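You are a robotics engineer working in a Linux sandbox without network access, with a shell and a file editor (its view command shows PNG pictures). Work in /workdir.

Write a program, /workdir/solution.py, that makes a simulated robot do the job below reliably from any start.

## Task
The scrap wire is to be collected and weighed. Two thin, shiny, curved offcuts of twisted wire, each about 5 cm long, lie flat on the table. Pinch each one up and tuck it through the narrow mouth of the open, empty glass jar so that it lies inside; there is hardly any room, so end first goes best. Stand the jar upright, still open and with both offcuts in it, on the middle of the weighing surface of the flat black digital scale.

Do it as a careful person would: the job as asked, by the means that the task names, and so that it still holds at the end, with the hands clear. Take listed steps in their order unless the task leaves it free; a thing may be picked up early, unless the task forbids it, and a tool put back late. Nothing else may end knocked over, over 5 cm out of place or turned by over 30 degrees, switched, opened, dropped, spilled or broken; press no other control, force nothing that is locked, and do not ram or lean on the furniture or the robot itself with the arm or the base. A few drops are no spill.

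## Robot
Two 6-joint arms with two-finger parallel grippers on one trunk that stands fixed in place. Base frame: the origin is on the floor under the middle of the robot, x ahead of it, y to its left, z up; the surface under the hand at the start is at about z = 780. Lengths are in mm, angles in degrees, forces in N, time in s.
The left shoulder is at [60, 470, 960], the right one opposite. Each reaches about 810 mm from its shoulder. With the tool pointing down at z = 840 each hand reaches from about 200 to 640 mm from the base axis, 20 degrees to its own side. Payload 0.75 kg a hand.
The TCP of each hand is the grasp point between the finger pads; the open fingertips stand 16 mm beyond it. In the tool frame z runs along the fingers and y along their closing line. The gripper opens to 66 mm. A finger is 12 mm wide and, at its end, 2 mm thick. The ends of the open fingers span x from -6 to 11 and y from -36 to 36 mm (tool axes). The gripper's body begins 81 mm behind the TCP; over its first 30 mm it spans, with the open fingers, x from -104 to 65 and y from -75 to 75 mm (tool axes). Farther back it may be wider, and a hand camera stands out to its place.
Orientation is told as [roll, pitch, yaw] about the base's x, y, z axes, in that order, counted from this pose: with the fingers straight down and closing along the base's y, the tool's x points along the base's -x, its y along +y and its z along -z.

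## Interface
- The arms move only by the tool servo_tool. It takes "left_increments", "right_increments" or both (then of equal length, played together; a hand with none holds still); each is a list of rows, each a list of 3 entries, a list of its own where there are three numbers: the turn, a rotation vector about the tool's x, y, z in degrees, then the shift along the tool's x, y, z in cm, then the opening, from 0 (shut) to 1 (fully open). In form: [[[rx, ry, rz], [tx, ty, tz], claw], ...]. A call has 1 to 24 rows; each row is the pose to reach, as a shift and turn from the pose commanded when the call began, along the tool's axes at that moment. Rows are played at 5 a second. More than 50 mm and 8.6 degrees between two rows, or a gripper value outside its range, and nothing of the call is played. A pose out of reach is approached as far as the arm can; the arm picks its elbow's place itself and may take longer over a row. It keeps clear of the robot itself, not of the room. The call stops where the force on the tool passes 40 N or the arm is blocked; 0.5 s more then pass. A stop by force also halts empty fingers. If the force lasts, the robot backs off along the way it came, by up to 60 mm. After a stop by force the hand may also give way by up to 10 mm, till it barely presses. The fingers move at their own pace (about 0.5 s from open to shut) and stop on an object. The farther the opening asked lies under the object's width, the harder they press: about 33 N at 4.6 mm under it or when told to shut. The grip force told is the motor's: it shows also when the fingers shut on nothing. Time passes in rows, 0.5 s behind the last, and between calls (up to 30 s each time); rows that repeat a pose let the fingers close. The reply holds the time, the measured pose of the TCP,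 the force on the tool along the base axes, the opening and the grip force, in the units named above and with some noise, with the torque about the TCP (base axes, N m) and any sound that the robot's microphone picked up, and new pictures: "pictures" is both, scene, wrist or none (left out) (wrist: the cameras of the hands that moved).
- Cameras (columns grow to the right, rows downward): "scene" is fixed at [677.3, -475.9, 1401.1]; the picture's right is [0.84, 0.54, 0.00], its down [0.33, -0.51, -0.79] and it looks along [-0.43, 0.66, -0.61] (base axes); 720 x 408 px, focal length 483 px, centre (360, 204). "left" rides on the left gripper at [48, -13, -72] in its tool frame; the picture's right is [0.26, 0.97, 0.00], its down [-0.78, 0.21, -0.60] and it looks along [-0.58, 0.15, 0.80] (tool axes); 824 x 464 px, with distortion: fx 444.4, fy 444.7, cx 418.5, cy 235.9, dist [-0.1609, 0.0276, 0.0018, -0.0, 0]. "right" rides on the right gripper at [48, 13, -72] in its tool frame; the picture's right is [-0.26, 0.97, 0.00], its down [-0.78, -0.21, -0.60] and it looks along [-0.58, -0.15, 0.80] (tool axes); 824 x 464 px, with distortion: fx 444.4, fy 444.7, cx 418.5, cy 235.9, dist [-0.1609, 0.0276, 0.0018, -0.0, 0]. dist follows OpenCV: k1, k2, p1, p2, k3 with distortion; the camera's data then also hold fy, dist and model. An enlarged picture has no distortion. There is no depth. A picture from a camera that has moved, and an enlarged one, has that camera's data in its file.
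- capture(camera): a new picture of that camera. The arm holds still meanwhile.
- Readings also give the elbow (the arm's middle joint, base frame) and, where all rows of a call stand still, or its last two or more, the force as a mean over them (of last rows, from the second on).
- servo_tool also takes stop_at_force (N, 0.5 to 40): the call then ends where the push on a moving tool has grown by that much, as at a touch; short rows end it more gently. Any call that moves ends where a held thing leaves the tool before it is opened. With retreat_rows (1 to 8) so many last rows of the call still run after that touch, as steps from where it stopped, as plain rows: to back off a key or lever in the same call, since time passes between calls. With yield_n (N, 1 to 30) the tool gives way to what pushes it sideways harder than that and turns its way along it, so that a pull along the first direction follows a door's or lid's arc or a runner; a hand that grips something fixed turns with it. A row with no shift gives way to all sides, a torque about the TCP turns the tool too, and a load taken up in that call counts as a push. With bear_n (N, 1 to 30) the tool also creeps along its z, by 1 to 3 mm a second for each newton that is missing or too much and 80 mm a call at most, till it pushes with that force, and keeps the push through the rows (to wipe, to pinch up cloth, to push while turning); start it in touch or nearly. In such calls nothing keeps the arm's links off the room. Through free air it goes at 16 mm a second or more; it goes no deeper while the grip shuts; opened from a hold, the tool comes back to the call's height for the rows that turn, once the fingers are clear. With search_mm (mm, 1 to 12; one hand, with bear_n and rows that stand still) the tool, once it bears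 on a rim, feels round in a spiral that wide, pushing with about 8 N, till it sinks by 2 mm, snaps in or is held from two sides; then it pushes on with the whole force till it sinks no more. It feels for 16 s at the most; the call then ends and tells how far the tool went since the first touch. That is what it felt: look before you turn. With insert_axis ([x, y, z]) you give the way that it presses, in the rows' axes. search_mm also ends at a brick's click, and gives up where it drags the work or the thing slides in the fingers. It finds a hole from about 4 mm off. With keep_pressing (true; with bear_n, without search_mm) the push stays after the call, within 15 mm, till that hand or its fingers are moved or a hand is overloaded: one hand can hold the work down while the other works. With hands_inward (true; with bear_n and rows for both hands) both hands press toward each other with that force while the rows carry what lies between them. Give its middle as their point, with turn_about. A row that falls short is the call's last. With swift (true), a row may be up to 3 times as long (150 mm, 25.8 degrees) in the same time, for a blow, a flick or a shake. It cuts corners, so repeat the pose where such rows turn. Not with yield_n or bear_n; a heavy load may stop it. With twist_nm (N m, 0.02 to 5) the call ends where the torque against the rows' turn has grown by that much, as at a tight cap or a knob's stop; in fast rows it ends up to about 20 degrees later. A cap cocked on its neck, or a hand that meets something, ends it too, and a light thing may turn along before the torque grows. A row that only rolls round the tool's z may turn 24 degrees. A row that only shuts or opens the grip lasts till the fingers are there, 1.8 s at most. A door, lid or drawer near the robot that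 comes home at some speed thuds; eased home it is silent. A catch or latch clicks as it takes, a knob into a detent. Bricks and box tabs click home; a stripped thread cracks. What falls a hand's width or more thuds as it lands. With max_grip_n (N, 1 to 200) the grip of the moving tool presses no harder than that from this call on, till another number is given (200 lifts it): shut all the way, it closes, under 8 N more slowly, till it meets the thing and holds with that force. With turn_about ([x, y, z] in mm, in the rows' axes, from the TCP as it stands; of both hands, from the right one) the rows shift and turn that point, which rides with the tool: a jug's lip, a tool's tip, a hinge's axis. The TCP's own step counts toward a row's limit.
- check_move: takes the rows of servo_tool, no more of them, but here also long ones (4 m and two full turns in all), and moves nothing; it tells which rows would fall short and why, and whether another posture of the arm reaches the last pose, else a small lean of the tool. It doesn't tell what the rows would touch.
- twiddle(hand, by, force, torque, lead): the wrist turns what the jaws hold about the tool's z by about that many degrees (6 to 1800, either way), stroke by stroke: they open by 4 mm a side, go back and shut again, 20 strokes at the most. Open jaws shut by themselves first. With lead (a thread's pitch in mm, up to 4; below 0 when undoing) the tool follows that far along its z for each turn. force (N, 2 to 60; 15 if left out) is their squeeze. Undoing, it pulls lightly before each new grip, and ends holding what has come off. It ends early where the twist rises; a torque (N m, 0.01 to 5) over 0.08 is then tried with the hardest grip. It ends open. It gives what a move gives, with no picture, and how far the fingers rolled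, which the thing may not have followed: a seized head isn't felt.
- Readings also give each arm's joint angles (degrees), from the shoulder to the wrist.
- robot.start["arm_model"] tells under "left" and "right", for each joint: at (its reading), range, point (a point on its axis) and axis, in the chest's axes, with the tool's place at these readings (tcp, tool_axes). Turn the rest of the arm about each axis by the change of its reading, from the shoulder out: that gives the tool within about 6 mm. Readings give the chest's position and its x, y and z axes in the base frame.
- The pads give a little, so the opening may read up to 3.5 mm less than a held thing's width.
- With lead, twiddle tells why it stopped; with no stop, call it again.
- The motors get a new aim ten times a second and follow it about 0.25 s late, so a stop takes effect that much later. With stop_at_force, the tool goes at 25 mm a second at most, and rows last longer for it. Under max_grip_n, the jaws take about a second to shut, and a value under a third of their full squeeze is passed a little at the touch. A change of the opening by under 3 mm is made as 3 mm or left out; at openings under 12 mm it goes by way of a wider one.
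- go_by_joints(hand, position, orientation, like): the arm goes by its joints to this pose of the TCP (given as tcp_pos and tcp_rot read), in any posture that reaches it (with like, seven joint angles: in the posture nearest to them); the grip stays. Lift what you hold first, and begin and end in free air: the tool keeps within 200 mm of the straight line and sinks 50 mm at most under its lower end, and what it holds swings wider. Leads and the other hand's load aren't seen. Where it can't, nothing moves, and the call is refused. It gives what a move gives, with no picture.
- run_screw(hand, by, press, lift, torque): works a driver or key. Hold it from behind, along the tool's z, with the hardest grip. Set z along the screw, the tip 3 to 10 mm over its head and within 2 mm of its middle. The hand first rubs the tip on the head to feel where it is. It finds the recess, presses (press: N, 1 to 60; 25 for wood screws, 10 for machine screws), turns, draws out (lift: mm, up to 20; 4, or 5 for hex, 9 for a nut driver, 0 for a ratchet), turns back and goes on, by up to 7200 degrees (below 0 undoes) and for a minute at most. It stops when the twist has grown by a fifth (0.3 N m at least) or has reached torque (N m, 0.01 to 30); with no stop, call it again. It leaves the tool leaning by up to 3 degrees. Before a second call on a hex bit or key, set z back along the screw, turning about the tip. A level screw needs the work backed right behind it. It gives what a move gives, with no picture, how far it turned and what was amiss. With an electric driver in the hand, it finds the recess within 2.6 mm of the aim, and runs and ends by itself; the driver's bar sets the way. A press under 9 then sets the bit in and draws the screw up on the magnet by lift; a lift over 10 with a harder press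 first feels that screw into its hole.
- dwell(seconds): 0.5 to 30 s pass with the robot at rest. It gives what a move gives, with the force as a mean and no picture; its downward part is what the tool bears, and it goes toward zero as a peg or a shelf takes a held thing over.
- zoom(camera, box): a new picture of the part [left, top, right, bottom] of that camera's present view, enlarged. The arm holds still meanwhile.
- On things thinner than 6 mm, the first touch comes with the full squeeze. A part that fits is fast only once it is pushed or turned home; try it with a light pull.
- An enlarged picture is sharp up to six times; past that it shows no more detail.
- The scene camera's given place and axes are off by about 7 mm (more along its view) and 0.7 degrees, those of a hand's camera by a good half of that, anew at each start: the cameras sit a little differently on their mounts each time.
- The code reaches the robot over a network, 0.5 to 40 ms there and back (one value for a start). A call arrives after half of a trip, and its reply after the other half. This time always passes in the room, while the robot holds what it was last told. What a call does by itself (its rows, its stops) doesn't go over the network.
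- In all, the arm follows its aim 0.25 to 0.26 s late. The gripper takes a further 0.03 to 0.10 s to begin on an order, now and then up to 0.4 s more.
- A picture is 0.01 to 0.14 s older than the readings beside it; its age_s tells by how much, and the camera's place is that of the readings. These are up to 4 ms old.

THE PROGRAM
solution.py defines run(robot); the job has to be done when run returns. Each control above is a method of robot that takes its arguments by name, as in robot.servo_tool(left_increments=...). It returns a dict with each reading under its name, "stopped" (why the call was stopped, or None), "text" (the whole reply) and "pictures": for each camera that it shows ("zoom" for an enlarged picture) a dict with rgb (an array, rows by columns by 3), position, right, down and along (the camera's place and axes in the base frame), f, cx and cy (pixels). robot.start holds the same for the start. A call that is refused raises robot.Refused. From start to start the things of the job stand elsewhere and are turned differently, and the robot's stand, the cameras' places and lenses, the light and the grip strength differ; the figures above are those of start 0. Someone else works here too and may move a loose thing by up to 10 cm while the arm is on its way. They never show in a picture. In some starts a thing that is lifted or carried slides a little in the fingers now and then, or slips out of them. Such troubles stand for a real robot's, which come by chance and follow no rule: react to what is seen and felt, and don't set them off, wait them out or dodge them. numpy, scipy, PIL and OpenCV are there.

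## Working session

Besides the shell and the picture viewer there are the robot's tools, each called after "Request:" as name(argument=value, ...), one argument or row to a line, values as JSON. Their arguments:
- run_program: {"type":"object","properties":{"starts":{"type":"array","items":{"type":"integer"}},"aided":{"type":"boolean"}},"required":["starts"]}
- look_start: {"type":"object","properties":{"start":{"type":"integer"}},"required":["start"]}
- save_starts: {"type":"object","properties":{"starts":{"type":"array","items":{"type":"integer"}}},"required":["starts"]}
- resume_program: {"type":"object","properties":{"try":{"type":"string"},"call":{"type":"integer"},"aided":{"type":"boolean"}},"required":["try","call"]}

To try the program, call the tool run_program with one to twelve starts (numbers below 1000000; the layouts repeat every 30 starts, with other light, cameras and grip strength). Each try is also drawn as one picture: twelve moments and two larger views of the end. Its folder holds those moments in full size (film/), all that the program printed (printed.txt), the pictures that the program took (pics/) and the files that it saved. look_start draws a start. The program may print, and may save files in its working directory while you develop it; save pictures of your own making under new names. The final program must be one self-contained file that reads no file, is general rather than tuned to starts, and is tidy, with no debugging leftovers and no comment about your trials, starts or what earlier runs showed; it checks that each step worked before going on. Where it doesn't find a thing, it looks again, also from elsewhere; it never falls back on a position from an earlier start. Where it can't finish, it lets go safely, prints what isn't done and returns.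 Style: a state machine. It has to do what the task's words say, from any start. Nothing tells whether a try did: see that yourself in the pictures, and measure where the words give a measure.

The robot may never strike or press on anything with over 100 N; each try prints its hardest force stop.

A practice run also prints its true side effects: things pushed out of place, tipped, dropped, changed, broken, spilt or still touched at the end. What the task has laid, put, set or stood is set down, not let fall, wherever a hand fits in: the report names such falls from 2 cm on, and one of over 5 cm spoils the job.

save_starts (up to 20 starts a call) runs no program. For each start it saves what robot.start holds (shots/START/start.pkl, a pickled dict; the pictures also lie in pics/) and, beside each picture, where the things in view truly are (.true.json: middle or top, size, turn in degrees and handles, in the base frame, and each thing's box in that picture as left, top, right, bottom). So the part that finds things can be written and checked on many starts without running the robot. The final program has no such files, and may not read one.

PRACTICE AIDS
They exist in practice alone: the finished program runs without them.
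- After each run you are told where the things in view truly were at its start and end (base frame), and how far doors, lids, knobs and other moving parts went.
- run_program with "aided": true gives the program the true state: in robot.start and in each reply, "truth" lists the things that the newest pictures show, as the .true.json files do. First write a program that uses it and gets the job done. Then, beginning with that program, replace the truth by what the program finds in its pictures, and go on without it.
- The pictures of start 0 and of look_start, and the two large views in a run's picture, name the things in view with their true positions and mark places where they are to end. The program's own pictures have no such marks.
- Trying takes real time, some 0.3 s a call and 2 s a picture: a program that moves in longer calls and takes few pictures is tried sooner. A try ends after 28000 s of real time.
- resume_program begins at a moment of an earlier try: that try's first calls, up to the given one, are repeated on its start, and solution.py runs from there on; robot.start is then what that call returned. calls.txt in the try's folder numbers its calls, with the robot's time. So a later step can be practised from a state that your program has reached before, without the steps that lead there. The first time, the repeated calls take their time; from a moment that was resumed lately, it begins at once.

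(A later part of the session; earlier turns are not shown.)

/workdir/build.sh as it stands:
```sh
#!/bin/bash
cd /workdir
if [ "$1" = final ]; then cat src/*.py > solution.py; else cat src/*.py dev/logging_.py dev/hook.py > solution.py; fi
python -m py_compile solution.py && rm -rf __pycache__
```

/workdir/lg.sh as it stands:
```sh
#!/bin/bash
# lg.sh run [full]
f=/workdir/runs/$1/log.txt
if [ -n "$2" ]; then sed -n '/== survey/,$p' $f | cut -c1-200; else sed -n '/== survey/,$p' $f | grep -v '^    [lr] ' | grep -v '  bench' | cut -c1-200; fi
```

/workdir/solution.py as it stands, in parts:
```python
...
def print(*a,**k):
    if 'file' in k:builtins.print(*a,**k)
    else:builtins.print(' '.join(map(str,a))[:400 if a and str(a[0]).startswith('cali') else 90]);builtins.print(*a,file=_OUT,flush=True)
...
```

View /workdir/runs/027_start141/film.png

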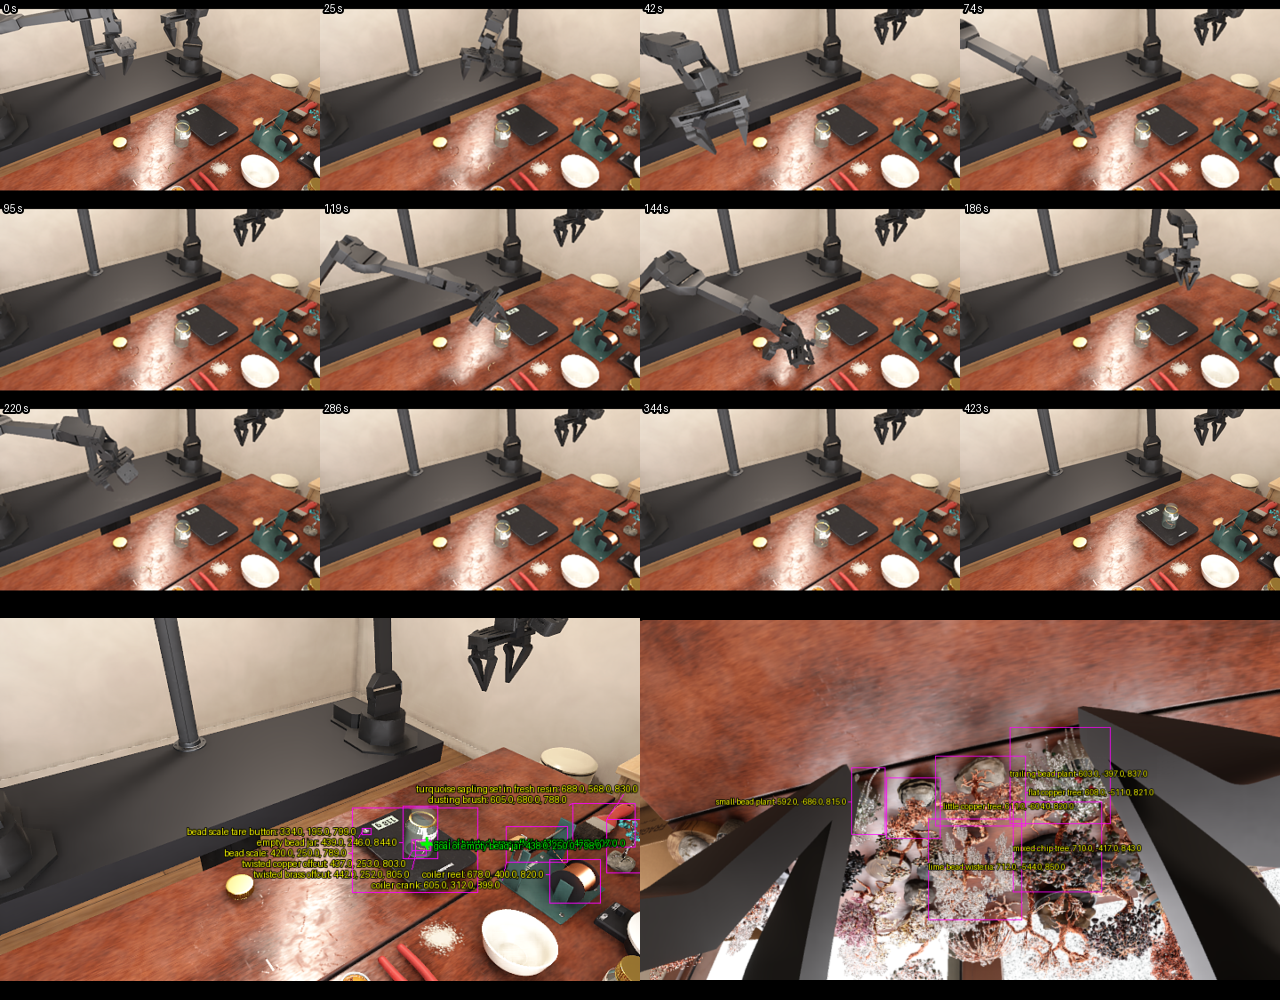

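```bash
cd /workdir && for s in 133 138 141; do echo "#### $s"; ./lg.sh 027_start$s 1 | sed -n '/== check_scale/,$p' | grep -v "look .* survey\|bench\|find_wires" | grep -v '^    [lr] .*gap 6[56]' | cut -c1-190 | head -48; done; echo; ./lg.sh 027_start136 | grep -A8 "== approach inside 1" | head -24
```

```text
#### 133
== check_scale inside 2
  look 29 left check_scale
   find_scale [([420.0, 249.0, 798.0], 0, 0.51)]
== grasp_jar inside 2
  look 30 left grasp_jar
   find_jar [([515.8, 80.0, 780.0], 0, 0.67)]
    l 4 tcp [509.9  87.8 868.5] q [ 38.   40.8  66.6   8.3  55.4 158.9] lead [ 0.  -1.1 -0.4  0.3  0.1 -0.2] gap 48.6 F [ 6. -3.  2.] t 186.8
== carry inside 2
    l 5 tcp [507.8  91.2 886.9] q [ 37.9  39.8  64.4   7.5  60.1 159.7] lead [ 0.1 -3.2 -0.9 -0.1  0.1  0.1] gap 46.8 F [ -0.   1. -11.] t 188.4
    l 18 tcp [433.4 251.9 908.9] q [ 26.9   9.2 110.8  10.9  41.9 154.9] lead [-0.2 -2.4  0.3  0.2 -0.6 -0.1] gap 45.0 F [17. -9. -3.] t 192.5
    l 2 tcp [431.1 253.2 898.8] q [ 26.9  10.3 111.1  10.8  41.7 154.8] lead [-0.2 -0.3  0.3  0.2 -0.3 -0. ] gap 45.0 F [ 1. -2.  5.] t 193.5
    l 7 tcp [433.1 252.8 890.9] q [ 26.7  11.  112.1  11.9  39.1 153.9] lead [ 0.   0.6  0.5 -0.2 -0.6  0.1] gap 45.0 F [ 2. -0. 16.] t 195.4
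    l 1 tcp [432.9 252.8 891. ] q [ 26.8  11.  112.1  11.8  39.2 154.3] lead [ 0.1 -1.1 -0.2 -0.1 -0.1 -0.3] gap 45.0 F [-1.  1. -4.] t 196.3
== count inside 2
  look 31 left count
   find_jar [([441.0, 243.6, 798.0], 0, 0.73)]
   wire_on_rim [([450.9, 254.6, 877.8], 138, 0.14)]
   wires_in_jar [([434.6, 245.2, 804.0], 40, 0.69), ([445.4, 247.6, 804.0], 308, 0.57)]
== choose inside 2
  move left [438. 249. 798.] 0.0 0.0 0.2
== check_scale inside 2
  look 32 left check_scale
   find_scale [([420.0, 249.0, 798.0], 0, 0.53)]
== grasp_jar inside 2
  look 33 left grasp_jar
   find_jar [([441.0, 243.2, 798.0], 0, 0.68)]
    l 4 tcp [435.2 246.7 891.2] q [ 27.1  12.  110.7  12.3  40.  153.5] lead [ 0.1 -1.  -0.4 -0.1 -0.1  0.2] gap 45.9 F [ 1. -1.  1.] t 212.1
== carry inside 2
    l 3 tcp [434.5 248.  899.7] q [ 27.2  11.1 109.8  11.1  42.2 154.7] lead [-0.  -2.3 -0.9  0.6  0.2 -0.5] gap 45.6 F [ -0.   0. -12.] t 213.3
    l 18 tcp [432.9 251.4 903.6] q [ 26.8  10.  110.7  11.6  42.  154.3] lead [-0.2 -2.5  0.3 -0.1 -0.5  0.2] gap 45.6 F [15. -7. -4.] t 217.4
    l 2 tcp [432.4 252.9 901.5] q [ 26.6  10.  111.1  11.7  41.5 154. ] lead [-0.  -2.1 -0.  -0.2 -0.1  0.5] gap 45.6 F [12. -7. -3.] t 218.4
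    l 6 tcp [434.1 251.4 891.3] q [ 26.7  11.2 111.8  12.3  39.1 153.7] lead [-0.1  0.3  0.5  0.4 -0.6 -0.3] gap 45.6 F [ 3. -1. 14.] t 220.1
    l 1 tcp [434.  251.4 891.4] q [ 26.8  11.2 111.8  12.1  39.2 153.8] lead [ 0.  -0.9 -0.4  0.3 -0.1 -0.3] gap 45.6 F [-7.  5. -3.] t 220.8
== count inside 2
  look 34 left count
   find_jar [([437.0, 245.0, 798.0], 0, 0.73)]
   wire_on_rim [([437.5, 244.1, 877.0], 27, 0.28)]
   wires_in_jar [([431.4, 247.8, 804.0], 40, 0.68), ([442.6, 249.8, 804.0], 308, 0.54)]
== choose inside 2
== inspect inside 2
  look 35 left inspect
   find_scale [([421.0, 249.0, 798.0], 0, 0.53)]
== withdraw inside 2
cali surv coun choo appr pinc reco lift aim tuck coun choo appr pinc lift aim tuck coun choo chec gras carr coun choo chec gras carr coun choo insp with
#### 138
== check_scale inside 2
  look 29 left check_scale
   find_scale [([418.0, 306.0, 798.0], 0, 0.51)]
== grasp_jar inside 2
  look 30 left grasp_jar
   find_jar [([513.3, 87.2, 780.0], 0, 0.74)]
    l 4 tcp [507.7  93.  875.6] q [ 37.5  38.7  69.1  10.6  52.2 158.7] lead [-0.  -1.2 -0.4  0.2 -0.1 -0.3] gap 45.2 F [-9.  8. -0.] t 181.2
== carry inside 2
    l 5 tcp [504.9  95.2 893.6] q [ 37.6  37.6  67.2  10.1  56.5 159.5] lead [-0.1 -3.1 -1.1  0.   0.5  0.1] gap 45.2 F [  0.  -1. -10.] t 182.8
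  BLOCKED stopped in row 4 (left hand): the held thing left the tool; the commanded pose is now the measured one | 
    l 18 tcp [499.3 121.8 913.6] q [ 35.8  30.6  76.   10.2  52.3 159.5] lead [0. 0. 0. 0. 0. 0.] gap 0.0 F [-7.  4. -3.] t 184.5
Trouble in CARRY: stopped in row 4 (left hand): the held thing left the tool; the commanded pose is now the measured one
== recover inside 2
    l 1 tcp [499.3 121.5 914.6] q [ 35.8  30.6  75.8  10.2  52.5 159.6] lead [-0.  -1.3 -0.2  0.1 -0.  -0. ] gap 0.0 F [ 2. -2. -5.] t 185.2
    l 4 tcp [499.6 121.4 915.3] q [ 35.8  30.6  75.8  10.3  52.5 159.4] lead [ 0.  -1.2 -0.1 -0.  -0.1  0.2] gap 12.0 F [ 0. -1. -6.] t 186.7
    l 19 tcp [ 375.4  475.9 1101.5] q [ -0.9 -11.3  94.7   1.3  90.1  -0.7] lead [ 0.8 -0.9  0.1 -1.4  0.2  0.6] gap 12.0 F [15. -0.  6.] t 191.2
== survey inside 2
   find_scale [([418.0, 303.0, 798.0], 0, 0.71)]
   find_jar [([509.9, 89.5, 780.0], 0, 0.56)]
   find_jar [([508.8, 94.8, 798.0], 0, 0.13)]
== count inside 2
  look 45 left count
   find_jar [([510.3, 89.5, 780.0], 0, 0.73)]
   wire_on_rim [([517.5, 89.5, 859.8], 90, 0.19)]
   wires_in_jar [([515.9, 91.9, 786.0], 108, 0.81), ([504.3, 87.5, 786.0], 292, 0.5)]
== choose inside 2
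  move left [436. 303. 798.] 0.0 0.0 0.4
== check_scale inside 2
  look 46 left check_scale
   find_scale [([418.0, 306.0, 798.0], 0, 0.5)]
== grasp_jar inside 2
  look 47 left grasp_jar
   find_jar [([509.9, 89.5, 780.0], 0, 0.73)]
    l 4 tcp [505.8  95.1 871.3] q [ 37.4  38.7  69.9  10.9  51.9 158.7] lead [-0.1 -1.1 -0.5  0.1  0.1 -0.1] gap 46.2 F [ 3. -1. -0.] t 270.9
== carry inside 2
    l 5 tcp [503.7  97.2 893.4] q [ 37.4  37.5  67.3  10.4  57.  159.5] lead [-0.  -2.9 -1.1  0.  -0.   0.3] gap 46.2 F [  0.  -0. -11.] t 272.4
    l 18 tcp [429.1 307.2 903.4] q [ 20.    5.1 117.5  13.8  38.  153.8] lead [-0.3 -2.2 -0.2  0.4 -0.1 -0.3] gap 46.2 F [15. -6. -4.] t 276.5
    l 2 tcp [429.7 307.6 902. ] q [ 19.6   5.5 117.1  14.5  38.4 153. ] lead [ 0.  -0.  -1.3 -0.3  0.6  0.4] gap 46.2 F [-14.   4.  -3.] t 277.4
    l 7 tcp [431.3 308.  889.4] q [ 19.7   6.8 118.4  14.7  35.2 152.7] lead [ 0.2  0.4  0.2  0.2 -0.3 -0.2] gap 46.2 F [ 1.  2. 12.] t 279.4
    l 1 tcp [431.4 307.7 889.7] q [ 19.6   6.8 118.4  15.   35.1 152.5] lead [-0.  -1.1 -0.3 -0.1 -0.   0.4] gap 46.2 F [ 4. -2. -2.] t 280.1
== count inside 2
  look 48 left count
   find_jar [([436.6, 303.4, 798.0], 0, 0.59)]
   wire_on_rim [([439.8, 310.5, 877.8], 156, 0.28)]
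   wires_in_jar [([432.2, 299.4, 804.0], 308, 0.72), ([443.4, 307.8, 804.0], 124, 0.48)]
== choose inside 2
== inspect inside 2
  look 49 left inspect
#### 141
== check_scale inside 2
  look 48 left check_scale
   find_scale [([422.0, 251.0, 798.0], -180, 0.49)]
== grasp_jar inside 2
  look 49 left grasp_jar
   find_jar [([442.9, 102.4, 780.0], 0, 0.74)]
    l 4 tcp [435.9 106.5 874.5] q [  44.6   26.8   90.2   -3.2   44.4 -156.5] lead [-0.  -1.1 -0.4 -0.1 -0.2 -0.1] gap 45.7 F [-0.  0.  0.] t 304.6
== carry inside 2
  BLOCKED stopped in row 5 (left hand): the held thing left the tool; the commanded pose is now the measured one | 
    l 5 tcp [436.8 105.6 902.1] q [  44.6   24.9   87.5   -2.6   49.2 -157.7] lead [0. 0. 0. 0. 0. 0.] gap 0.0 F [2. 0. 0.] t 306.6
Trouble in CARRY: stopped in row 5 (left hand): the held thing left the tool; the commanded pose is now the measured one
== recover inside 2
    l 1 tcp [437.9 104.8 904.3] q [  44.5   24.8   87.1   -2.5   49.4 -157.8] lead [-0.  -1.  -0.2 -0.2 -0.2  0. ] gap 0.0 F [-4.  3. -7.] t 307.3
    l 4 tcp [438.4 104.6 905.7] q [  44.5   24.8   86.9   -2.5   49.7 -157.9] lead [ 0.  -1.   0.1 -0.2 -0.5  0.1] gap 12.0 F [-4.  2. -7.] t 308.8
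    l 34 tcp [ 383.9  478.2 1100.8] q [ -1.6 -11.   94.9   1.5  89.7  -1.4] lead [ 1.4 -1.1  0.  -1.3  0.4  1.6] gap 12.0 F [13. -0.  5.] t 316.7
== survey inside 2
   find_scale [([422.0, 250.0, 798.0], 0, 0.78)]
   find_jar [([440.9, 102.6, 780.0], 0, 0.61)]
   find_jar [([438.6, 104.9, 798.0], 0, 0.11)]
== count inside 2
  look 64 left count
   find_jar [([440.5, 103.0, 780.0], 0, 0.7)]
   wire_on_rim [([443.3, 107.4, 859.8], 147, 0.24)]
   wires_in_jar [([440.1, 107.8, 786.0], 176, 0.79), ([445.3, 107.8, 786.0], 320, 0.69)]
== choose inside 2
  move left [440. 250. 798.] 0.0 0.0 0.3
== check_scale inside 2
  look 65 left check_scale
   find_scale [([421.0, 250.0, 798.0], 0, 0.51)]
== grasp_jar inside 2
  look 66 left grasp_jar
   find_jar [([440.9, 102.4, 780.0], 0, 0.74)]
    l 4 tcp [433.3 106.1 872.9] q [  44.8   26.5   91.    -2.9   43.6 -156.4] lead [ 0.1 -1.1 -0.4 -0.2  0.1  0.1] gap 45.8 F [ 6. -7.  2.] t 399.3
== carry inside 2
    l 5 tcp [430.5 105.3 897.1] q [  45.    24.6   88.9   -2.1   48.3 -157.1] lead [-0.1 -2.8 -1.   0.1  0.1 -0.5] gap 45.8 F [  1.   1. -11.] t 400.9
    l 18 tcp [432.  251.4 908. ] q [  31.3    8.5  111.9   -3.6   40.3 -155.7] lead [-0.  -2.1 -0.2 -0.3 -0.1  0.5] gap 45.8 F [10. -7. -5.] t 405.0
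    l 2 tcp [431.5 251.8 903.1] q [  31.4    9.1  112.    -3.8   40.2 -155.3] lead [ 0.2  0.  -0.3 -0.3  0.1  0.4] gap 45.8 F [ 1. -1.  5.] t 405.9
    l 7 tcp [433.  250.2 891.1] q [  31.4   10.4  112.9   -4.    37.4 -155. ] lead [ 0.2  0.3  0.2 -0.6 -0.   0.9] gap 45.8 F [-0. -0. 13.] t 407.9
    l 1 tcp [433.1 250.2 891.2] q [  31.3   10.4  112.9   -3.8   37.4 -155.2] lead [ 0.1 -1.1 -0.4  0.   0.   0. ] gap 45.8 F [-0. -0. -1.] t 408.6
== count inside 2
  look 67 left count
   find_jar [([441.0, 246.6, 798.0], 0, 0.41)]
   wire_on_rim [([443.2, 253.3, 877.0], 162, 0.43)]
   wires_in_jar [([439.8, 252.6, 804.0], 192, 0.75), ([444.6, 253.4, 804.0], 332, 0.65)]
== choose inside 2
== inspect inside 2
  look 68 left inspect
   find_scale [([422.0, 251.0, 798.0], 0, 0.44)]

== approach inside 1
  look 23 right approach
   find_jar [([473.0, -46.6, 780.0], 0, 0.75)]
  look 24 right approach
   find_wires [([401.5, -144.7, 781.5], 140, 0.66)]
== survey inside 1
  look 25 left survey
  look 26 left survey
  look 27 left survey
--
== approach inside 1
  look 41 right approach
   find_jar [([471.9, -48.9, 780.0], 0, 0.21)]
  look 42 right approach
   find_wires [([400.6, -144.9, 781.5], 138, 0.65)]
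== pinch inside 1
== lift inside 1
  look 43 right lift
== aim inside 1
```

```bash
cd /workdir && ./build.sh final && grep -c "dbg\|pickle\|_LOG" solution.py; python -c "import solution; print(solution.run)"; wc -l solution.py; md5sum solution.py
```

```text
0
<function run at 0x7fb89746ba60>
1591 solution.py
f12021832e181e3e39d79a26f7b0c9ff  solution.py
```

Request:
run_program(
  starts=[144,145,146,147,148,149,150,151,152,153,154,155],
)

```text
start 144: the program ran to its end; ended at 208 s after 113 calls; force stops 0; side effects: none; picture: runs/028_start144/film.png
truly, at the start (base frame, mm): twisted copper offcut middle [525.0, -26.0, 781.0], turned 27.0 degrees; empty bead jar middle [504.0, 84.0, 826.0], turned 70.0 degrees; twisted brass offcut middle [284.0, 45.0, 781.0], turned -15.0 degrees; bead scale pan top [438.0, 300.0, 798.0], turned -90.0 degrees; bead scale tare button middle [334.0, 245.0, 799.0], slid to -0.0 (shut 0.0, open 2.0); lid of the empty bead jar middle [320.0, -50.0, 787.0], turned -90.0 degrees; bead scale middle [420.0, 300.0, 789.0], turned -90.0 degrees; coiler crank middle [605.0, 362.0, 899.0], turned to 0.0 degrees (shut 0.0, open 360.0); tree pendant in its resin mould middle [605.0, 5.0, 786.0], turned -90.0 degrees
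truly, at the end (base frame, mm): twisted copper offcut middle [429.0, 304.0, 803.0], turned -132.0 degrees; empty bead jar middle [439.0, 298.0, 844.0], turned 96.0 degrees; twisted brass offcut middle [437.0, 302.0, 805.0], turned 33.0 degrees; bead scale pan top [438.0, 300.0, 798.0], turned -90.0 degrees; bead scale middle [420.0, 300.0, 789.0], turned -90.0 degrees; flat copper tree middle [608.0, -461.0, 821.0], turned -90.0 degrees; trailing bead plant middle [603.0, -347.0, 837.0], turned -90.0 degrees; bead scale tare button middle [334.0, 245.0, 799.0], slid to -0.0 (shut 0.0, open 2.0); little copper tree middle [611.0, -554.0, 820.0], turned -90.0 degrees; small bead plant middle [592.0, -636.0, 815.0], turned -90.0 degrees; lime bead wisteria middle [712.0, -494.0, 850.0], turned -90.0 degrees; mixed chip tree middle [710.0, -367.0, 843.0], turned -90.0 degrees; bronze bead tree middle [698.0, -587.0, 820.0], turned -90.0 degrees; black chip tree middle [676.0, -687.0, 838.0], turned -90.0 degrees; garnet chip tree middle [612.0, -741.0, 821.0], turned -90.0 degrees
truly, parts that move: bead scale tare button slides from 0 (shut) to 2 (open) mm: -0 at the start, -0 to -0 on the way, -0 at the end; coiler crank turns from 0 (shut) to 360 (open) degrees: 0 at the start, 0 to 0 on the way, 0 at the end; coiler reel turns from 0 (shut) to 360 (open) degrees: 0 at the start, 0 to 0 on the way, 0 at the end

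start 145: the program ran to its end; ended at 191 s after 111 calls; force stops 0; side effects: none; picture: runs/028_start145/film.png
truly, at the start (base frame, mm): twisted copper offcut middle [508.0, -110.0, 781.0], turned -88.0 degrees; empty bead jar middle [443.0, 17.0, 826.0], turned 131.0 degrees; twisted brass offcut middle [440.0, -178.0, 781.0], turned -111.0 degrees; bead scale pan top [438.0, 200.0, 798.0], turned -90.0 degrees; lid of the empty bead jar middle [320.0, -150.0, 787.0], turned -90.0 degrees; bead scale tare button middle [334.0, 145.0, 799.0], slid to -0.0 (shut 0.0, open 2.0); bead scale middle [420.0, 200.0, 789.0], turned -90.0 degrees; coiler crank middle [605.0, 262.0, 899.0], turned to 0.0 degrees (shut 0.0, open 360.0); tree pendant in its resin mould middle [605.0, -95.0, 786.0], turned -90.0 degrees; lacy copper tree middle [651.0, -339.0, 846.0], turned -90.0 degrees
truly, at the end (base frame, mm): twisted copper offcut middle [436.0, 212.0, 805.0], turned -164.0 degrees; empty bead jar middle [438.0, 199.0, 844.0], turned 146.0 degrees; twisted brass offcut middle [434.0, 195.0, 803.0], turned -35.0 degrees; bead scale pan top [438.0, 200.0, 798.0], turned -90.0 degrees; trailing bead plant middle [603.0, -447.0, 837.0], turned -90.0 degrees; coiler crank middle [605.0, 262.0, 899.0], turned to 0.0 degrees (shut 0.0, open 360.0); flat copper tree middle [608.0, -561.0, 821.0], turned -90.0 degrees; dusting brush middle [605.0, 630.0, 788.0], turned -90.0 degrees; bead scale middle [420.0, 200.0, 789.0], turned -90.0 degrees; mixed chip tree middle [710.0, -467.0, 843.0], turned -90.0 degrees; lacy copper tree middle [651.0, -339.0, 846.0], turned -90.0 degrees; little copper tree middle [611.0, -654.0, 820.0], turned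 -90.0 degrees; coiler reel middle [678.0, 350.0, 820.0], turned to 0.0 degrees (shut 0.0, open 360.0); turquoise sapling set in fresh resin middle [688.0, 518.0, 830.0], turned -90.0 degrees; lime bead wisteria middle [712.0, -594.0, 850.0], turned -90.0 degrees; olive pebble tree middle [738.0, -366.0, 850.0], turned -90.0 degrees
truly, parts that move: bead scale tare button slides from 0 (shut) to 2 (open) mm: -0 at the start, -0 to -0 on the way, -0 at the end; coiler crank turns from 0 (shut) to 360 (open) degrees: 0 at the start, 0 to 0 on the way, 0 at the end; coiler reel turns from 0 (shut) to 360 (open) degrees: 0 at the start, 0 to 0 on the way, 0 at the end; turntable switch slides from 0 (shut) to 16 (open) mm: 0 at the start, 0 to 0 on the way, 0 at the end

start 146: the program ran to its end; ended at 215 s after 114 calls; force stops 0; side effects: none; picture: runs/028_start146/film.png
truly, at the start (base frame, mm): twisted copper offcut middle [428.0, -163.0, 781.0], turned -30.0 degrees; empty bead jar middle [515.0, -11.0, 826.0], turned 123.0 degrees; twisted brass offcut middle [440.0, 109.0, 781.0], turned 160.0 degrees; bead scale pan top [438.0, 250.0, 798.0], turned -90.0 degrees; bead scale tare button middle [334.0, 195.0, 799.0], slid to -0.0 (shut 0.0, open 2.0); bead scale middle [420.0, 250.0, 789.0], turned -90.0 degrees; coiler crank middle [605.0, 312.0, 899.0], turned to 0.0 degrees (shut 0.0, open 360.0); lid of the empty bead jar middle [320.0, -100.0, 787.0], turned -90.0 degrees; bead dish middle [700.0, 200.0, 806.0], turned -90.0 degrees; coiler reel middle [678.0, 400.0, 820.0], turned to 0.0 degrees (shut 0.0, open 360.0); pliers middle [671.0, 32.0, 788.0], turned 0.0 degrees
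truly, at the end (base frame, mm): twisted copper offcut middle [437.0, 251.0, 803.0], turned -147.0 degrees; empty bead jar middle [439.0, 247.0, 844.0], turned 141.0 degrees; twisted brass offcut middle [443.0, 252.0, 805.0], turned -2.0 degrees; bead scale pan top [438.0, 250.0, 798.0], turned -90.0 degrees; coiler crank middle [605.0, 312.0, 899.0], turned to 0.0 degrees (shut 0.0, open 360.0); trailing bead plant middle [603.0, -397.0, 837.0], turned -90.0 degrees; flat copper tree middle [608.0, -511.0, 821.0], turned -90.0 degrees; bead scale middle [420.0, 250.0, 789.0], turned -90.0 degrees; little copper tree middle [611.0, -603.0, 820.0], turned -90.0 degrees; bead scale tare button middle [334.0, 195.0, 799.0], slid to -0.0 (shut 0.0, open 2.0); mixed chip tree middle [710.0, -417.0, 843.0], turned -90.0 degrees; small bead plant middle [592.0, -685.0, 815.0], turned -90.0 degrees; lime bead wisteria middle [712.0, -544.0, 850.0], turned -90.0 degrees; lacy copper tree middle [651.0, -289.0, 846.0], turned -90.0 degrees
truly, parts that move: bead scale tare button slides from 0 (shut) to 2 (open) mm: -0 at the start, -0 to -0 on the way, -0 at the end; coiler crank turns from 0 (shut) to 360 (open) degrees: 0 at the start, 0 to 0 on the way, 0 at the end; coiler reel turns from 0 (shut) to 360 (open) degrees: 0 at the start, 0 to 0 on the way, 0 at the end; turntable switch slides from 0 (shut) to 16 (open) mm: 0 at the start, 0 to 0 on the way, 0 at the end

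start 147: the program ran to its end; ended at 310 s after 171 calls; force stops 0; side effects: none; picture: runs/028_start147/film.png
truly, at the start (base frame, mm): empty bead jar middle [454.0, 56.0, 826.0], turned 87.0 degrees; twisted brass offcut middle [370.0, 54.0, 781.0], turned -40.0 degrees; bead scale pan top [438.0, 250.0, 798.0], turned -90.0 degrees; bead scale tare button middle [334.0, 195.0, 799.0], slid to -0.0 (shut 0.0, open 2.0); bead scale middle [420.0, 250.0, 789.0], turned -90.0 degrees; small bead plant middle [592.0, -686.0, 815.0], turned -90.0 degrees; garnet chip tree middle [612.0, -791.0, 821.0], turned -90.0 degrees; little copper tree middle [611.0, -604.0, 820.0], turned -90.0 degrees; black chip tree middle [676.0, -737.0, 838.0], turned -90.0 degrees; coiler crank middle [605.0, 312.0, 899.0], turned to 0.0 degrees (shut 0.0, open 360.0); flat copper tree middle [608.0, -511.0, 821.0], turned -90.0 degrees; lid of the empty bead jar middle [320.0, -100.0, 787.0], turned -90.0 degrees; amber chip tree middle [644.0, -869.0, 862.0], turned -90.0 degrees; bronze bead tree middle [698.0, -637.0, 820.0], turned -90.0 degrees; bead lavender pot middle [607.0, -927.0, 833.0], turned -90.0 degrees; lime bead wisteria middle [712.0, -544.0, 850.0], turned -90.0 degrees
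truly, at the end (base frame, mm): twisted copper offcut middle [437.0, 247.0, 805.0], turned -118.0 degrees; empty bead jar middle [440.0, 249.0, 844.0], turned 111.0 degrees; twisted brass offcut middle [440.0, 252.0, 803.0], turned 157.0 degrees; bead scale pan top [438.0, 250.0, 798.0], turned -90.0 degrees; coiler crank middle [605.0, 312.0, 899.0], turned to 0.0 degrees (shut 0.0, open 360.0); trailing bead plant middle [603.0, -397.0, 837.0], turned -90.0 degrees; flat copper tree middle [608.0, -511.0, 821.0], turned -90.0 degrees; bead scale middle [420.0, 250.0, 789.0], turned -90.0 degrees; little copper tree middle [611.0, -604.0, 820.0], turned -90.0 degrees; bead scale tare button middle [334.0, 195.0, 799.0], slid to -0.0 (shut 0.0, open 2.0); coiler reel middle [678.0, 400.0, 820.0], turned to 0.0 degrees (shut 0.0, open 360.0); mixed chip tree middle [710.0, -417.0, 843.0], turned -90.0 degrees; small bead plant middle [592.0, -686.0, 815.0], turned -90.0 degrees; lime bead wisteria middle [712.0, -544.0, 850.0], turned -90.0 degrees; lacy copper tree middle [651.0, -289.0, 846.0], turned -90.0 degrees; bronze bead tree middle [698.0, -637.0, 820.0], turned -90.0 degrees
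truly, parts that move: bead scale tare button slides from 0 (shut) to 2 (open) mm: -0 at the start, -0 to -0 on the way, -0 at the end; coiler crank turns from 0 (shut) to 360 (open) degrees: 0 at the start, 0 to 0 on the way, 0 at the end; coiler reel turns from 0 (shut) to 360 (open) degrees: 0 at the start, 0 to 0 on the way, 0 at the end; turntable switch slides from 0 (shut) to 16 (open) mm: 0 at the start, 0 to 0 on the way, 0 at the end

start 148: the program ran to its end; ended at 201 s after 111 calls; force stops 0; side effects: none; picture: runs/028_start148/film.png
truly, at the start (base frame, mm): twisted copper offcut middle [388.0, -128.0, 781.0], turned -161.0 degrees; empty bead jar middle [353.0, -2.0, 826.0], turned 62.0 degrees; twisted brass offcut middle [341.0, 75.0, 781.0], turned -13.0 degrees; bead scale pan top [438.0, 250.0, 798.0], turned -90.0 degrees; bead scale tare button middle [334.0, 195.0, 799.0], slid to -0.0 (shut 0.0, open 2.0); lid of the empty bead jar middle [320.0, -100.0, 787.0], turned -90.0 degrees; bead scale middle [420.0, 250.0, 789.0], turned -90.0 degrees; coiler crank middle [605.0, 312.0, 899.0], turned to 0.0 degrees (shut 0.0, open 360.0); tree pendant in its resin mould middle [605.0, -45.0, 786.0], turned -90.0 degrees; lacy copper tree middle [651.0, -289.0, 846.0], turned -90.0 degrees; trailing bead plant middle [603.0, -397.0, 837.0], turned -90.0 degrees
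truly, at the end (base frame, mm): twisted copper offcut middle [439.0, 254.0, 805.0], turned -168.0 degrees; empty bead jar middle [438.0, 246.0, 844.0], turned 90.0 degrees; twisted brass offcut middle [431.0, 238.0, 803.0], turned 139.0 degrees; bead scale pan top [438.0, 250.0, 798.0], turned -90.0 degrees; coiler crank middle [605.0, 312.0, 899.0], turned to 0.0 degrees (shut 0.0, open 360.0); trailing bead plant middle [603.0, -397.0, 837.0], turned -90.0 degrees; flat copper tree middle [608.0, -511.0, 821.0], turned -90.0 degrees; bead scale middle [420.0, 250.0, 789.0], turned -90.0 degrees; little copper tree middle [611.0, -604.0, 820.0], turned -90.0 degrees; bead scale tare button middle [334.0, 195.0, 799.0], slid to -0.0 (shut 0.0, open 2.0); coiler reel middle [678.0, 400.0, 820.0], turned to 0.0 degrees (shut 0.0, open 360.0); mixed chip tree middle [710.0, -417.0, 843.0], turned -90.0 degrees; small bead plant middle [592.0, -686.0, 815.0], turned -90.0 degrees; lime bead wisteria middle [712.0, -544.0, 850.0], turned -90.0 degrees; lacy copper tree middle [651.0, -289.0, 846.0], turned -90.0 degrees; dusting brush middle [605.0, 680.0, 788.0], turned -90.0 degrees
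truly, parts that move: bead scale tare button slides from 0 (shut) to 2 (open) mm: -0 at the start, -0 to -0 on the way, -0 at the end; coiler crank turns from 0 (shut) to 360 (open) degrees: 0 at the start, 0 to 0 on the way, 0 at the end; coiler reel turns from 0 (shut) to 360 (open) degrees: 0 at the start, 0 to 0 on the way, 0 at the end; turntable switch slides from 0 (shut) to 16 (open) mm: 0 at the start, 0 to 0 on the way, 0 at the end

start 149: the program ran to its end; ended at 300 s after 166 calls; force stops 0; side effects: none; picture: runs/028_start149/film.png
truly, at the start (base frame, mm): twisted copper offcut middle [415.0, -150.0, 781.0], turned 36.0 degrees; empty bead jar middle [522.0, -59.0, 826.0], turned -88.0 degrees; twisted brass offcut middle [487.0, 47.0, 781.0], turned 142.0 degrees; bead scale pan top [438.0, 250.0, 798.0], turned -90.0 degrees; bead scale tare button middle [334.0, 195.0, 799.0], slid to -0.0 (shut 0.0, open 2.0); lid of the empty bead jar middle [320.0, -100.0, 787.0], turned -90.0 degrees; bead scale middle [420.0, 250.0, 789.0], turned -90.0 degrees; coiler crank middle [605.0, 312.0, 899.0], turned to 0.0 degrees (shut 0.0, open 360.0); tree pendant in its resin mould middle [605.0, -45.0, 786.0], turned -90.0 degrees; lacy copper tree middle [651.0, -289.0, 846.0], turned -90.0 degrees; trailing bead plant middle [603.0, -397.0, 837.0], turned -90.0 degrees; pliers middle [671.0, 32.0, 788.0], turned 0.0 degrees
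truly, at the end (base frame, mm): twisted copper offcut middle [440.0, 242.0, 805.0], turned 163.0 degrees; empty bead jar middle [441.0, 247.0, 844.0], turned -79.0 degrees; twisted brass offcut middle [443.0, 246.0, 803.0], turned -113.0 degrees; bead scale pan top [438.0, 250.0, 798.0], turned -90.0 degrees; coiler crank middle [605.0, 312.0, 899.0], turned to 0.0 degrees (shut 0.0, open 360.0); trailing bead plant middle [603.0, -397.0, 837.0], turned -90.0 degrees; flat copper tree middle [608.0, -511.0, 821.0], turned -90.0 degrees; bead scale middle [420.0, 250.0, 789.0], turned -90.0 degrees; little copper tree middle [611.0, -603.0, 820.0], turned -90.0 degrees; bead scale tare button middle [334.0, 195.0, 799.0], slid to -0.0 (shut 0.0, open 2.0); coiler reel middle [678.0, 400.0, 820.0], turned to 0.0 degrees (shut 0.0, open 360.0); mixed chip tree middle [710.0, -417.0, 843.0], turned -90.0 degrees; small bead plant middle [592.0, -685.0, 815.0], turned -90.0 degrees; lime bead wisteria middle [712.0, -544.0, 850.0], turned -90.0 degrees; dusting brush middle [605.0, 680.0, 788.0], turned -90.0 degrees; lacy copper tree middle [651.0, -289.0, 846.0], turned -90.0 degrees
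truly, parts that move: bead scale tare button slides from 0 (shut) to 2 (open) mm: -0 at the start, -0 to -0 on the way, -0 at the end; coiler crank turns from 0 (shut) to 360 (open) degrees: 0 at the start, 0 to 0 on the way, 0 at the end; coiler reel turns from 0 (shut) to 360 (open) degrees: 0 at the start, 0 to 0 on the way, 0 at the end; turntable switch slides from 0 (shut) to 16 (open) mm: 0 at the start, 0 to 0 on the way, 0 at the end
Trouble in CARRY: stopped in row 1 (left hand): the held thing left the tool; the commanded pose is now the measured one

start 150: the program ran to its end; ended at 206 s after 118 calls; force stops 0; side effects: none; picture: runs/028_start150/film.png
truly, at the start (base frame, mm): twisted copper offcut middle [507.0, -66.0, 781.0], turned -25.0 degrees; empty bead jar middle [509.0, 105.0, 826.0], turned 4.0 degrees; bead scale pan top [438.0, 250.0, 798.0], turned -90.0 degrees; bead scale tare button middle [334.0, 195.0, 799.0], slid to -0.0 (shut 0.0, open 2.0); bead scale middle [420.0, 250.0, 789.0], turned -90.0 degrees; coiler crank middle [605.0, 312.0, 899.0], turned to 0.0 degrees (shut 0.0, open 360.0); small bead plant middle [592.0, -685.0, 815.0], turned -90.0 degrees; garnet chip tree middle [612.0, -791.0, 821.0], turned -90.0 degrees; little copper tree middle [611.0, -603.0, 820.0], turned -90.0 degrees; black chip tree middle [676.0, -737.0, 838.0], turned -90.0 degrees; flat copper tree middle [608.0, -511.0, 821.0], turned -90.0 degrees; bronze bead tree middle [698.0, -637.0, 820.0], turned -90.0 degrees; amber chip tree middle [644.0, -869.0, 862.0], turned -90.0 degrees; lid of the empty bead jar middle [320.0, -100.0, 787.0], turned -90.0 degrees; lime bead wisteria middle [712.0, -544.0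, 850.0], turned -90.0 degrees; bead dish middle [700.0, 200.0, 806.0], turned -90.0 degrees
truly, at the end (base frame, mm): twisted copper offcut middle [440.0, 246.0, 803.0], turned 178.0 degrees; empty bead jar middle [440.0, 248.0, 844.0], turned 13.0 degrees; twisted brass offcut middle [434.0, 253.0, 803.0], turned -166.0 degrees; bead scale pan top [438.0, 250.0, 798.0], turned -90.0 degrees; coiler crank middle [605.0, 312.0, 899.0], turned to 0.0 degrees (shut 0.0, open 360.0); trailing bead plant middle [603.0, -397.0, 837.0], turned -90.0 degrees; flat copper tree middle [608.0, -511.0, 821.0], turned -90.0 degrees; bead scale middle [420.0, 250.0, 789.0], turned -90.0 degrees; little copper tree middle [611.0, -603.0, 820.0], turned -90.0 degrees; bead scale tare button middle [334.0, 195.0, 799.0], slid to -0.0 (shut 0.0, open 2.0); mixed chip tree middle [710.0, -417.0, 843.0], turned -90.0 degrees; coiler reel middle [678.0, 400.0, 820.0], turned to 0.0 degrees (shut 0.0, open 360.0); small bead plant middle [592.0, -685.0, 815.0], turned -90.0 degrees; lime bead wisteria middle [712.0, -544.0, 850.0], turned -90.0 degrees; lacy copper tree middle [651.0, -289.0, 846.0], turned -90.0 degrees; dusting brush middle [605.0, 680.0, 788.0], turned -90.0 degrees
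truly, parts that move: bead scale tare button slides from 0 (shut) to 2 (open) mm: -0 at the start, -0 to -0 on the way, -0 at the end; coiler crank turns from 0 (shut) to 360 (open) degrees: 0 at the start, 0 to 0 on the way, 0 at the end; coiler reel turns from 0 (shut) to 360 (open) degrees: 0 at the start, 0 to 0 on the way, 0 at the end; turntable switch slides from 0 (shut) to 16 (open) mm: 0 at the start, 0 to 0 on the way, 0 at the end

start 151: the program ran to its end; ended at 332 s after 182 calls; force stops 0; side effects: none; picture: runs/028_start151/film.png
truly, at the start (base frame, mm): twisted copper offcut middle [477.0, -96.0, 781.0], turned -119.0 degrees; empty bead jar middle [473.0, 56.0, 826.0], turned 168.0 degrees; twisted brass offcut middle [274.0, -29.0, 781.0], turned -130.0 degrees; bead scale pan top [438.0, 250.0, 798.0], turned -90.0 degrees; bead scale tare button middle [334.0, 195.0, 799.0], slid to -0.0 (shut 0.0, open 2.0); bead scale middle [420.0, 250.0, 789.0], turned -90.0 degrees; lid of the empty bead jar middle [320.0, -100.0, 787.0], turned -90.0 degrees; coiler crank middle [605.0, 312.0, 899.0], turned to 0.0 degrees (shut 0.0, open 360.0); tree pendant in its resin mould middle [605.0, -45.0, 786.0], turned -90.0 degrees
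truly, at the end (base frame, mm): twisted copper offcut middle [455.0, 236.0, 803.0], turned -132.0 degrees; empty bead jar middle [441.0, 248.0, 844.0], turned -90.0 degrees; twisted brass offcut middle [444.0, 235.0, 804.0], turned -165.0 degrees; bead scale pan top [438.0, 250.0, 798.0], turned -90.0 degrees; coiler crank middle [605.0, 312.0, 899.0], turned to 0.0 degrees (shut 0.0, open 360.0); trailing bead plant middle [603.0, -397.0, 837.0], turned -90.0 degrees; flat copper tree middle [608.0, -511.0, 821.0], turned -90.0 degrees; bead scale middle [420.0, 250.0, 789.0], turned -90.0 degrees; little copper tree middle [611.0, -604.0, 820.0], turned -90.0 degrees; bead scale tare button middle [334.0, 195.0, 799.0], slid to -0.0 (shut 0.0, open 2.0); coiler reel middle [678.0, 400.0, 820.0], turned to 0.0 degrees (shut 0.0, open 360.0); mixed chip tree middle [710.0, -417.0, 843.0], turned -90.0 degrees; small bead plant middle [592.0, -686.0, 815.0], turned -90.0 degrees; lime bead wisteria middle [712.0, -544.0, 850.0], turned -90.0 degrees; lacy copper tree middle [651.0, -289.0, 846.0], turned -90.0 degrees
truly, parts that move: bead scale tare button slides from 0 (shut) to 2 (open) mm: -0 at the start, -0 to -0 on the way, -0 at the end; coiler crank turns from 0 (shut) to 360 (open) degrees: 0 at the start, 0 to 0 on the way, 0 at the end; coiler reel turns from 0 (shut) to 360 (open) degrees: 0 at the start, 0 to 0 on the way, 0 at the end; turntable switch slides from 0 (shut) to 16 (open) mm: 0 at the start, 0 to 0 on the way, 0 at the end
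Trouble in CARRY: stopped in row 5 (left hand): the held thing left the tool; the commanded pose is now the measured one

start 152: the program ran to its end; ended at 207 s after 112 calls; force stops 0; side effects: none; picture: runs/028_start152/film.png
truly, at the start (base frame, mm): twisted copper offcut middle [509.0, -239.0, 781.0], turned -136.0 degrees; empty bead jar middle [520.0, 28.0, 826.0], turned -151.0 degrees; twisted brass offcut middle [395.0, 5.0, 781.0], turned -70.0 degrees; bead scale pan top [438.0, 200.0, 798.0], turned -90.0 degrees; bead scale tare button middle [334.0, 145.0, 799.0], slid to -0.0 (shut 0.0, open 2.0); lid of the empty bead jar middle [320.0, -150.0, 787.0], turned -90.0 degrees; bead scale middle [420.0, 200.0, 789.0], turned -90.0 degrees; coiler crank middle [605.0, 262.0, 899.0], turned to 0.0 degrees (shut 0.0, open 360.0); tree pendant in its resin mould middle [605.0, -95.0, 786.0], turned -90.0 degrees; lacy copper tree middle [651.0, -339.0, 846.0], turned -90.0 degrees
truly, at the end (base frame, mm): twisted copper offcut middle [440.0, 204.0, 803.0], turned 161.0 degrees; empty bead jar middle [439.0, 199.0, 844.0], turned -144.0 degrees; twisted brass offcut middle [443.0, 192.0, 806.0], turned -126.0 degrees; bead scale pan top [438.0, 200.0, 798.0], turned -90.0 degrees; trailing bead plant middle [603.0, -447.0, 837.0], turned -90.0 degrees; coiler crank middle [605.0, 262.0, 899.0], turned to 0.0 degrees (shut 0.0, open 360.0); flat copper tree middle [608.0, -561.0, 821.0], turned -90.0 degrees; mixed chip tree middle [710.0, -467.0, 843.0], turned -90.0 degrees; bead scale middle [420.0, 200.0, 789.0], turned -90.0 degrees; dusting brush middle [605.0, 630.0, 788.0], turned -90.0 degrees; lacy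 copper tree middle [651.0, -339.0, 846.0], turned -90.0 degrees; little copper tree middle [611.0, -653.0, 820.0], turned -90.0 degrees; coiler reel middle [678.0, 350.0, 820.0], turned to 0.0 degrees (shut 0.0, open 360.0); lime bead wisteria middle [712.0, -594.0, 850.0], turned -90.0 degrees; small bead plant middle [592.0, -735.0, 815.0], turned -90.0 degrees; olive pebble tree middle [738.0, -366.0, 850.0], turned -90.0 degrees
truly, parts that move: bead scale tare button slides from 0 (shut) to 2 (open) mm: -0 at the start, -0 to -0 on the way, -0 at the end; coiler crank turns from 0 (shut) to 360 (open) degrees: 0 at the start, 0 to 0 on the way, 0 at the end; coiler reel turns from 0 (shut) to 360 (open) degrees: 0 at the start, 0 to 0 on the way, 0 at the end; turntable switch slides from 0 (shut) to 16 (open) mm: 0 at the start, 0 to 0 on the way, 0 at the end

start 153: the program ran to its end; ended at 302 s after 166 calls; force stops 0; side effects: none; picture: runs/028_start153/film.png
truly, at the start (base frame, mm): twisted copper offcut middle [545.0, 67.0, 781.0], turned -111.0 degrees; empty bead jar middle [399.0, 50.0, 826.0], turned -137.0 degrees; twisted brass offcut middle [483.0, 15.0, 781.0], turned -73.0 degrees; bead scale pan top [488.0, 250.0, 798.0], turned -90.0 degrees; lid of the empty bead jar middle [370.0, -100.0, 787.0], turned -90.0 degrees; bead scale tare button middle [384.0, 195.0, 799.0], slid to -0.0 (shut 0.0, open 2.0); bead scale middle [470.0, 250.0, 789.0], turned -90.0 degrees
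truly, at the end (base frame, mm): twisted copper offcut middle [485.0, 244.0, 803.0], turned 131.0 degrees; empty bead jar middle [490.0, 247.0, 844.0], turned -113.0 degrees; twisted brass offcut middle [486.0, 252.0, 805.0], turned 48.0 degrees; bead scale pan top [488.0, 250.0, 798.0], turned -90.0 degrees; coiler crank middle [655.0, 312.0, 899.0], turned to 0.0 degrees (shut 0.0, open 360.0); bead scale middle [470.0, 250.0, 789.0], turned -90.0 degrees; trailing bead plant middle [653.0, -397.0, 837.0], turned -90.0 degrees; flat copper tree middle [658.0, -511.0, 821.0], turned -90.0 degrees; bead scale tare button middle [384.0, 195.0, 799.0], slid to -0.0 (shut 0.0, open 2.0); little copper tree middle [661.0, -604.0, 820.0], turned -90.0 degrees; small bead plant middle [642.0, -686.0, 815.0], turned -90.0 degrees; coiler reel middle [728.0, 400.0, 820.0], turned to 0.0 degrees (shut 0.0, open 360.0)
truly, parts that move: bead scale tare button slides from 0 (shut) to 2 (open) mm: -0 at the start, -0 to -0 on the way, -0 at the end; coiler crank turns from 0 (shut) to 360 (open) degrees: 0 at the start, 0 to 0 on the way, 0 at the end; coiler reel turns from 0 (shut) to 360 (open) degrees: 0 at the start, 0 to 0 on the way, 0 at the end; turntable switch slides from 0 (shut) to 16 (open) mm: 0 at the start, 0 to 0 on the way, 0 at the end

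start 154: the program ran to its end; ended at 201 s after 113 calls; force stops 0; side effects: none; picture: runs/028_start154/film.png
truly, at the start (base frame, mm): twisted copper offcut middle [467.0, -53.0, 781.0], turned -74.0 degrees; empty bead jar middle [476.0, 42.0, 826.0], turned 65.0 degrees; twisted brass offcut middle [366.0, 79.0, 781.0], turned -100.0 degrees; bead scale pan top [488.0, 250.0, 798.0], turned -90.0 degrees; bead scale tare button middle [384.0, 195.0, 799.0], slid to -0.0 (shut 0.0, open 2.0); bead scale middle [470.0, 250.0, 789.0], turned -90.0 degrees; lid of the empty bead jar middle [370.0, -100.0, 787.0], turned -90.0 degrees; coiler crank middle [655.0, 312.0, 899.0], turned to 0.0 degrees (shut 0.0, open 360.0)
truly, at the end (base frame, mm): twisted copper offcut middle [492.0, 250.0, 803.0], turned 31.0 degrees; empty bead jar middle [491.0, 248.0, 844.0], turned 84.0 degrees; twisted brass offcut middle [501.0, 246.0, 805.0], turned -127.0 degrees; bead scale pan top [488.0, 250.0, 798.0], turned -90.0 degrees; coiler crank middle [655.0, 312.0, 899.0], turned to 0.0 degrees (shut 0.0, open 360.0); bead scale middle [470.0, 250.0, 789.0], turned -90.0 degrees; trailing bead plant middle [653.0, -397.0, 837.0], turned -90.0 degrees; flat copper tree middle [658.0, -511.0, 821.0], turned -90.0 degrees; bead scale tare button middle [384.0, 195.0, 799.0], slid to -0.0 (shut 0.0, open 2.0); little copper tree middle [661.0, -603.0, 820.0], turned -90.0 degrees; small bead plant middle [642.0, -685.0, 815.0], turned -90.0 degrees; coiler reel middle [728.0, 400.0, 820.0], turned to 0.0 degrees (shut 0.0, open 360.0)
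truly, parts that move: bead scale tare button slides from 0 (shut) to 2 (open) mm: -0 at the start, -0 to -0 on the way, -0 at the end; coiler crank turns from 0 (shut) to 360 (open) degrees: 0 at the start, 0 to 0 on the way, 0 at the end; coiler reel turns from 0 (shut) to 360 (open) degrees: 0 at the start, 0 to 0 on the way, 0 at the end; turntable switch slides from 0 (shut) to 16 (open) mm: 0 at the start, 0 to 0 on the way, 0 at the end

start 155: the program ran to its end; ended at 221 s after 119 calls; force stops 0; side effects: none; picture: runs/028_start155/film.png
truly, at the start (base frame, mm): twisted copper offcut middle [407.0, -79.0, 781.0], turned 18.0 degrees; empty bead jar middle [452.0, 58.0, 826.0], turned 99.0 degrees; twisted brass offcut middle [364.0, -1.0, 781.0], turned 97.0 degrees; bead scale pan top [438.0, 250.0, 798.0], turned -90.0 degrees; bead scale tare button middle [334.0, 195.0, 799.0], slid to -0.0 (shut 0.0, open 2.0); lid of the empty bead jar middle [320.0, -100.0, 787.0], turned -90.0 degrees; bead scale middle [420.0, 250.0, 789.0], turned -90.0 degrees; coiler crank middle [605.0, 312.0, 899.0], turned to 0.0 degrees (shut 0.0, open 360.0); tree pendant in its resin mould middle [605.0, -45.0, 786.0], turned -90.0 degrees
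truly, at the end (base frame, mm): twisted copper offcut middle [444.0, 244.0, 806.0], turned -148.0 degrees; empty bead jar middle [441.0, 250.0, 844.0], turned 120.0 degrees; twisted brass offcut middle [446.0, 238.0, 803.0], turned -153.0 degrees; bead scale pan top [438.0, 250.0, 798.0], turned -90.0 degrees; trailing bead plant middle [603.0, -397.0, 837.0], turned -90.0 degrees; flat copper tree middle [608.0, -511.0, 821.0], turned -90.0 degrees; bead scale middle [420.0, 250.0, 789.0], turned -90.0 degrees; little copper tree middle [611.0, -603.0, 820.0], turned -90.0 degrees; bead scale tare button middle [334.0, 195.0, 799.0], slid to -0.0 (shut 0.0, open 2.0); mixed chip tree middle [710.0, -417.0, 843.0], turned -90.0 degrees; small bead plant middle [592.0, -685.0, 815.0], turned -90.0 degrees; lime bead wisteria middle [712.0, -544.0, 850.0], turned -90.0 degrees; lacy copper tree middle [651.0, -289.0, 846.0], turned -90.0 degrees
truly, parts that move: bead scale tare button slides from 0 (shut) to 2 (open) mm: -0 at the start, -0 to -0 on the way, -0 at the end; coiler crank turns from 0 (shut) to 360 (open) degrees: 0 at the start, 0 to 0 on the way, 0 at the end; coiler reel turns from 0 (shut) to 360 (open) degrees: 0 at the start, 0 to 0 on the way, 0 at the end; turntable switch slides from 0 (shut) to 16 (open) mm: 0 at the start, 0 to 0 on the way, 0 at the end
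```

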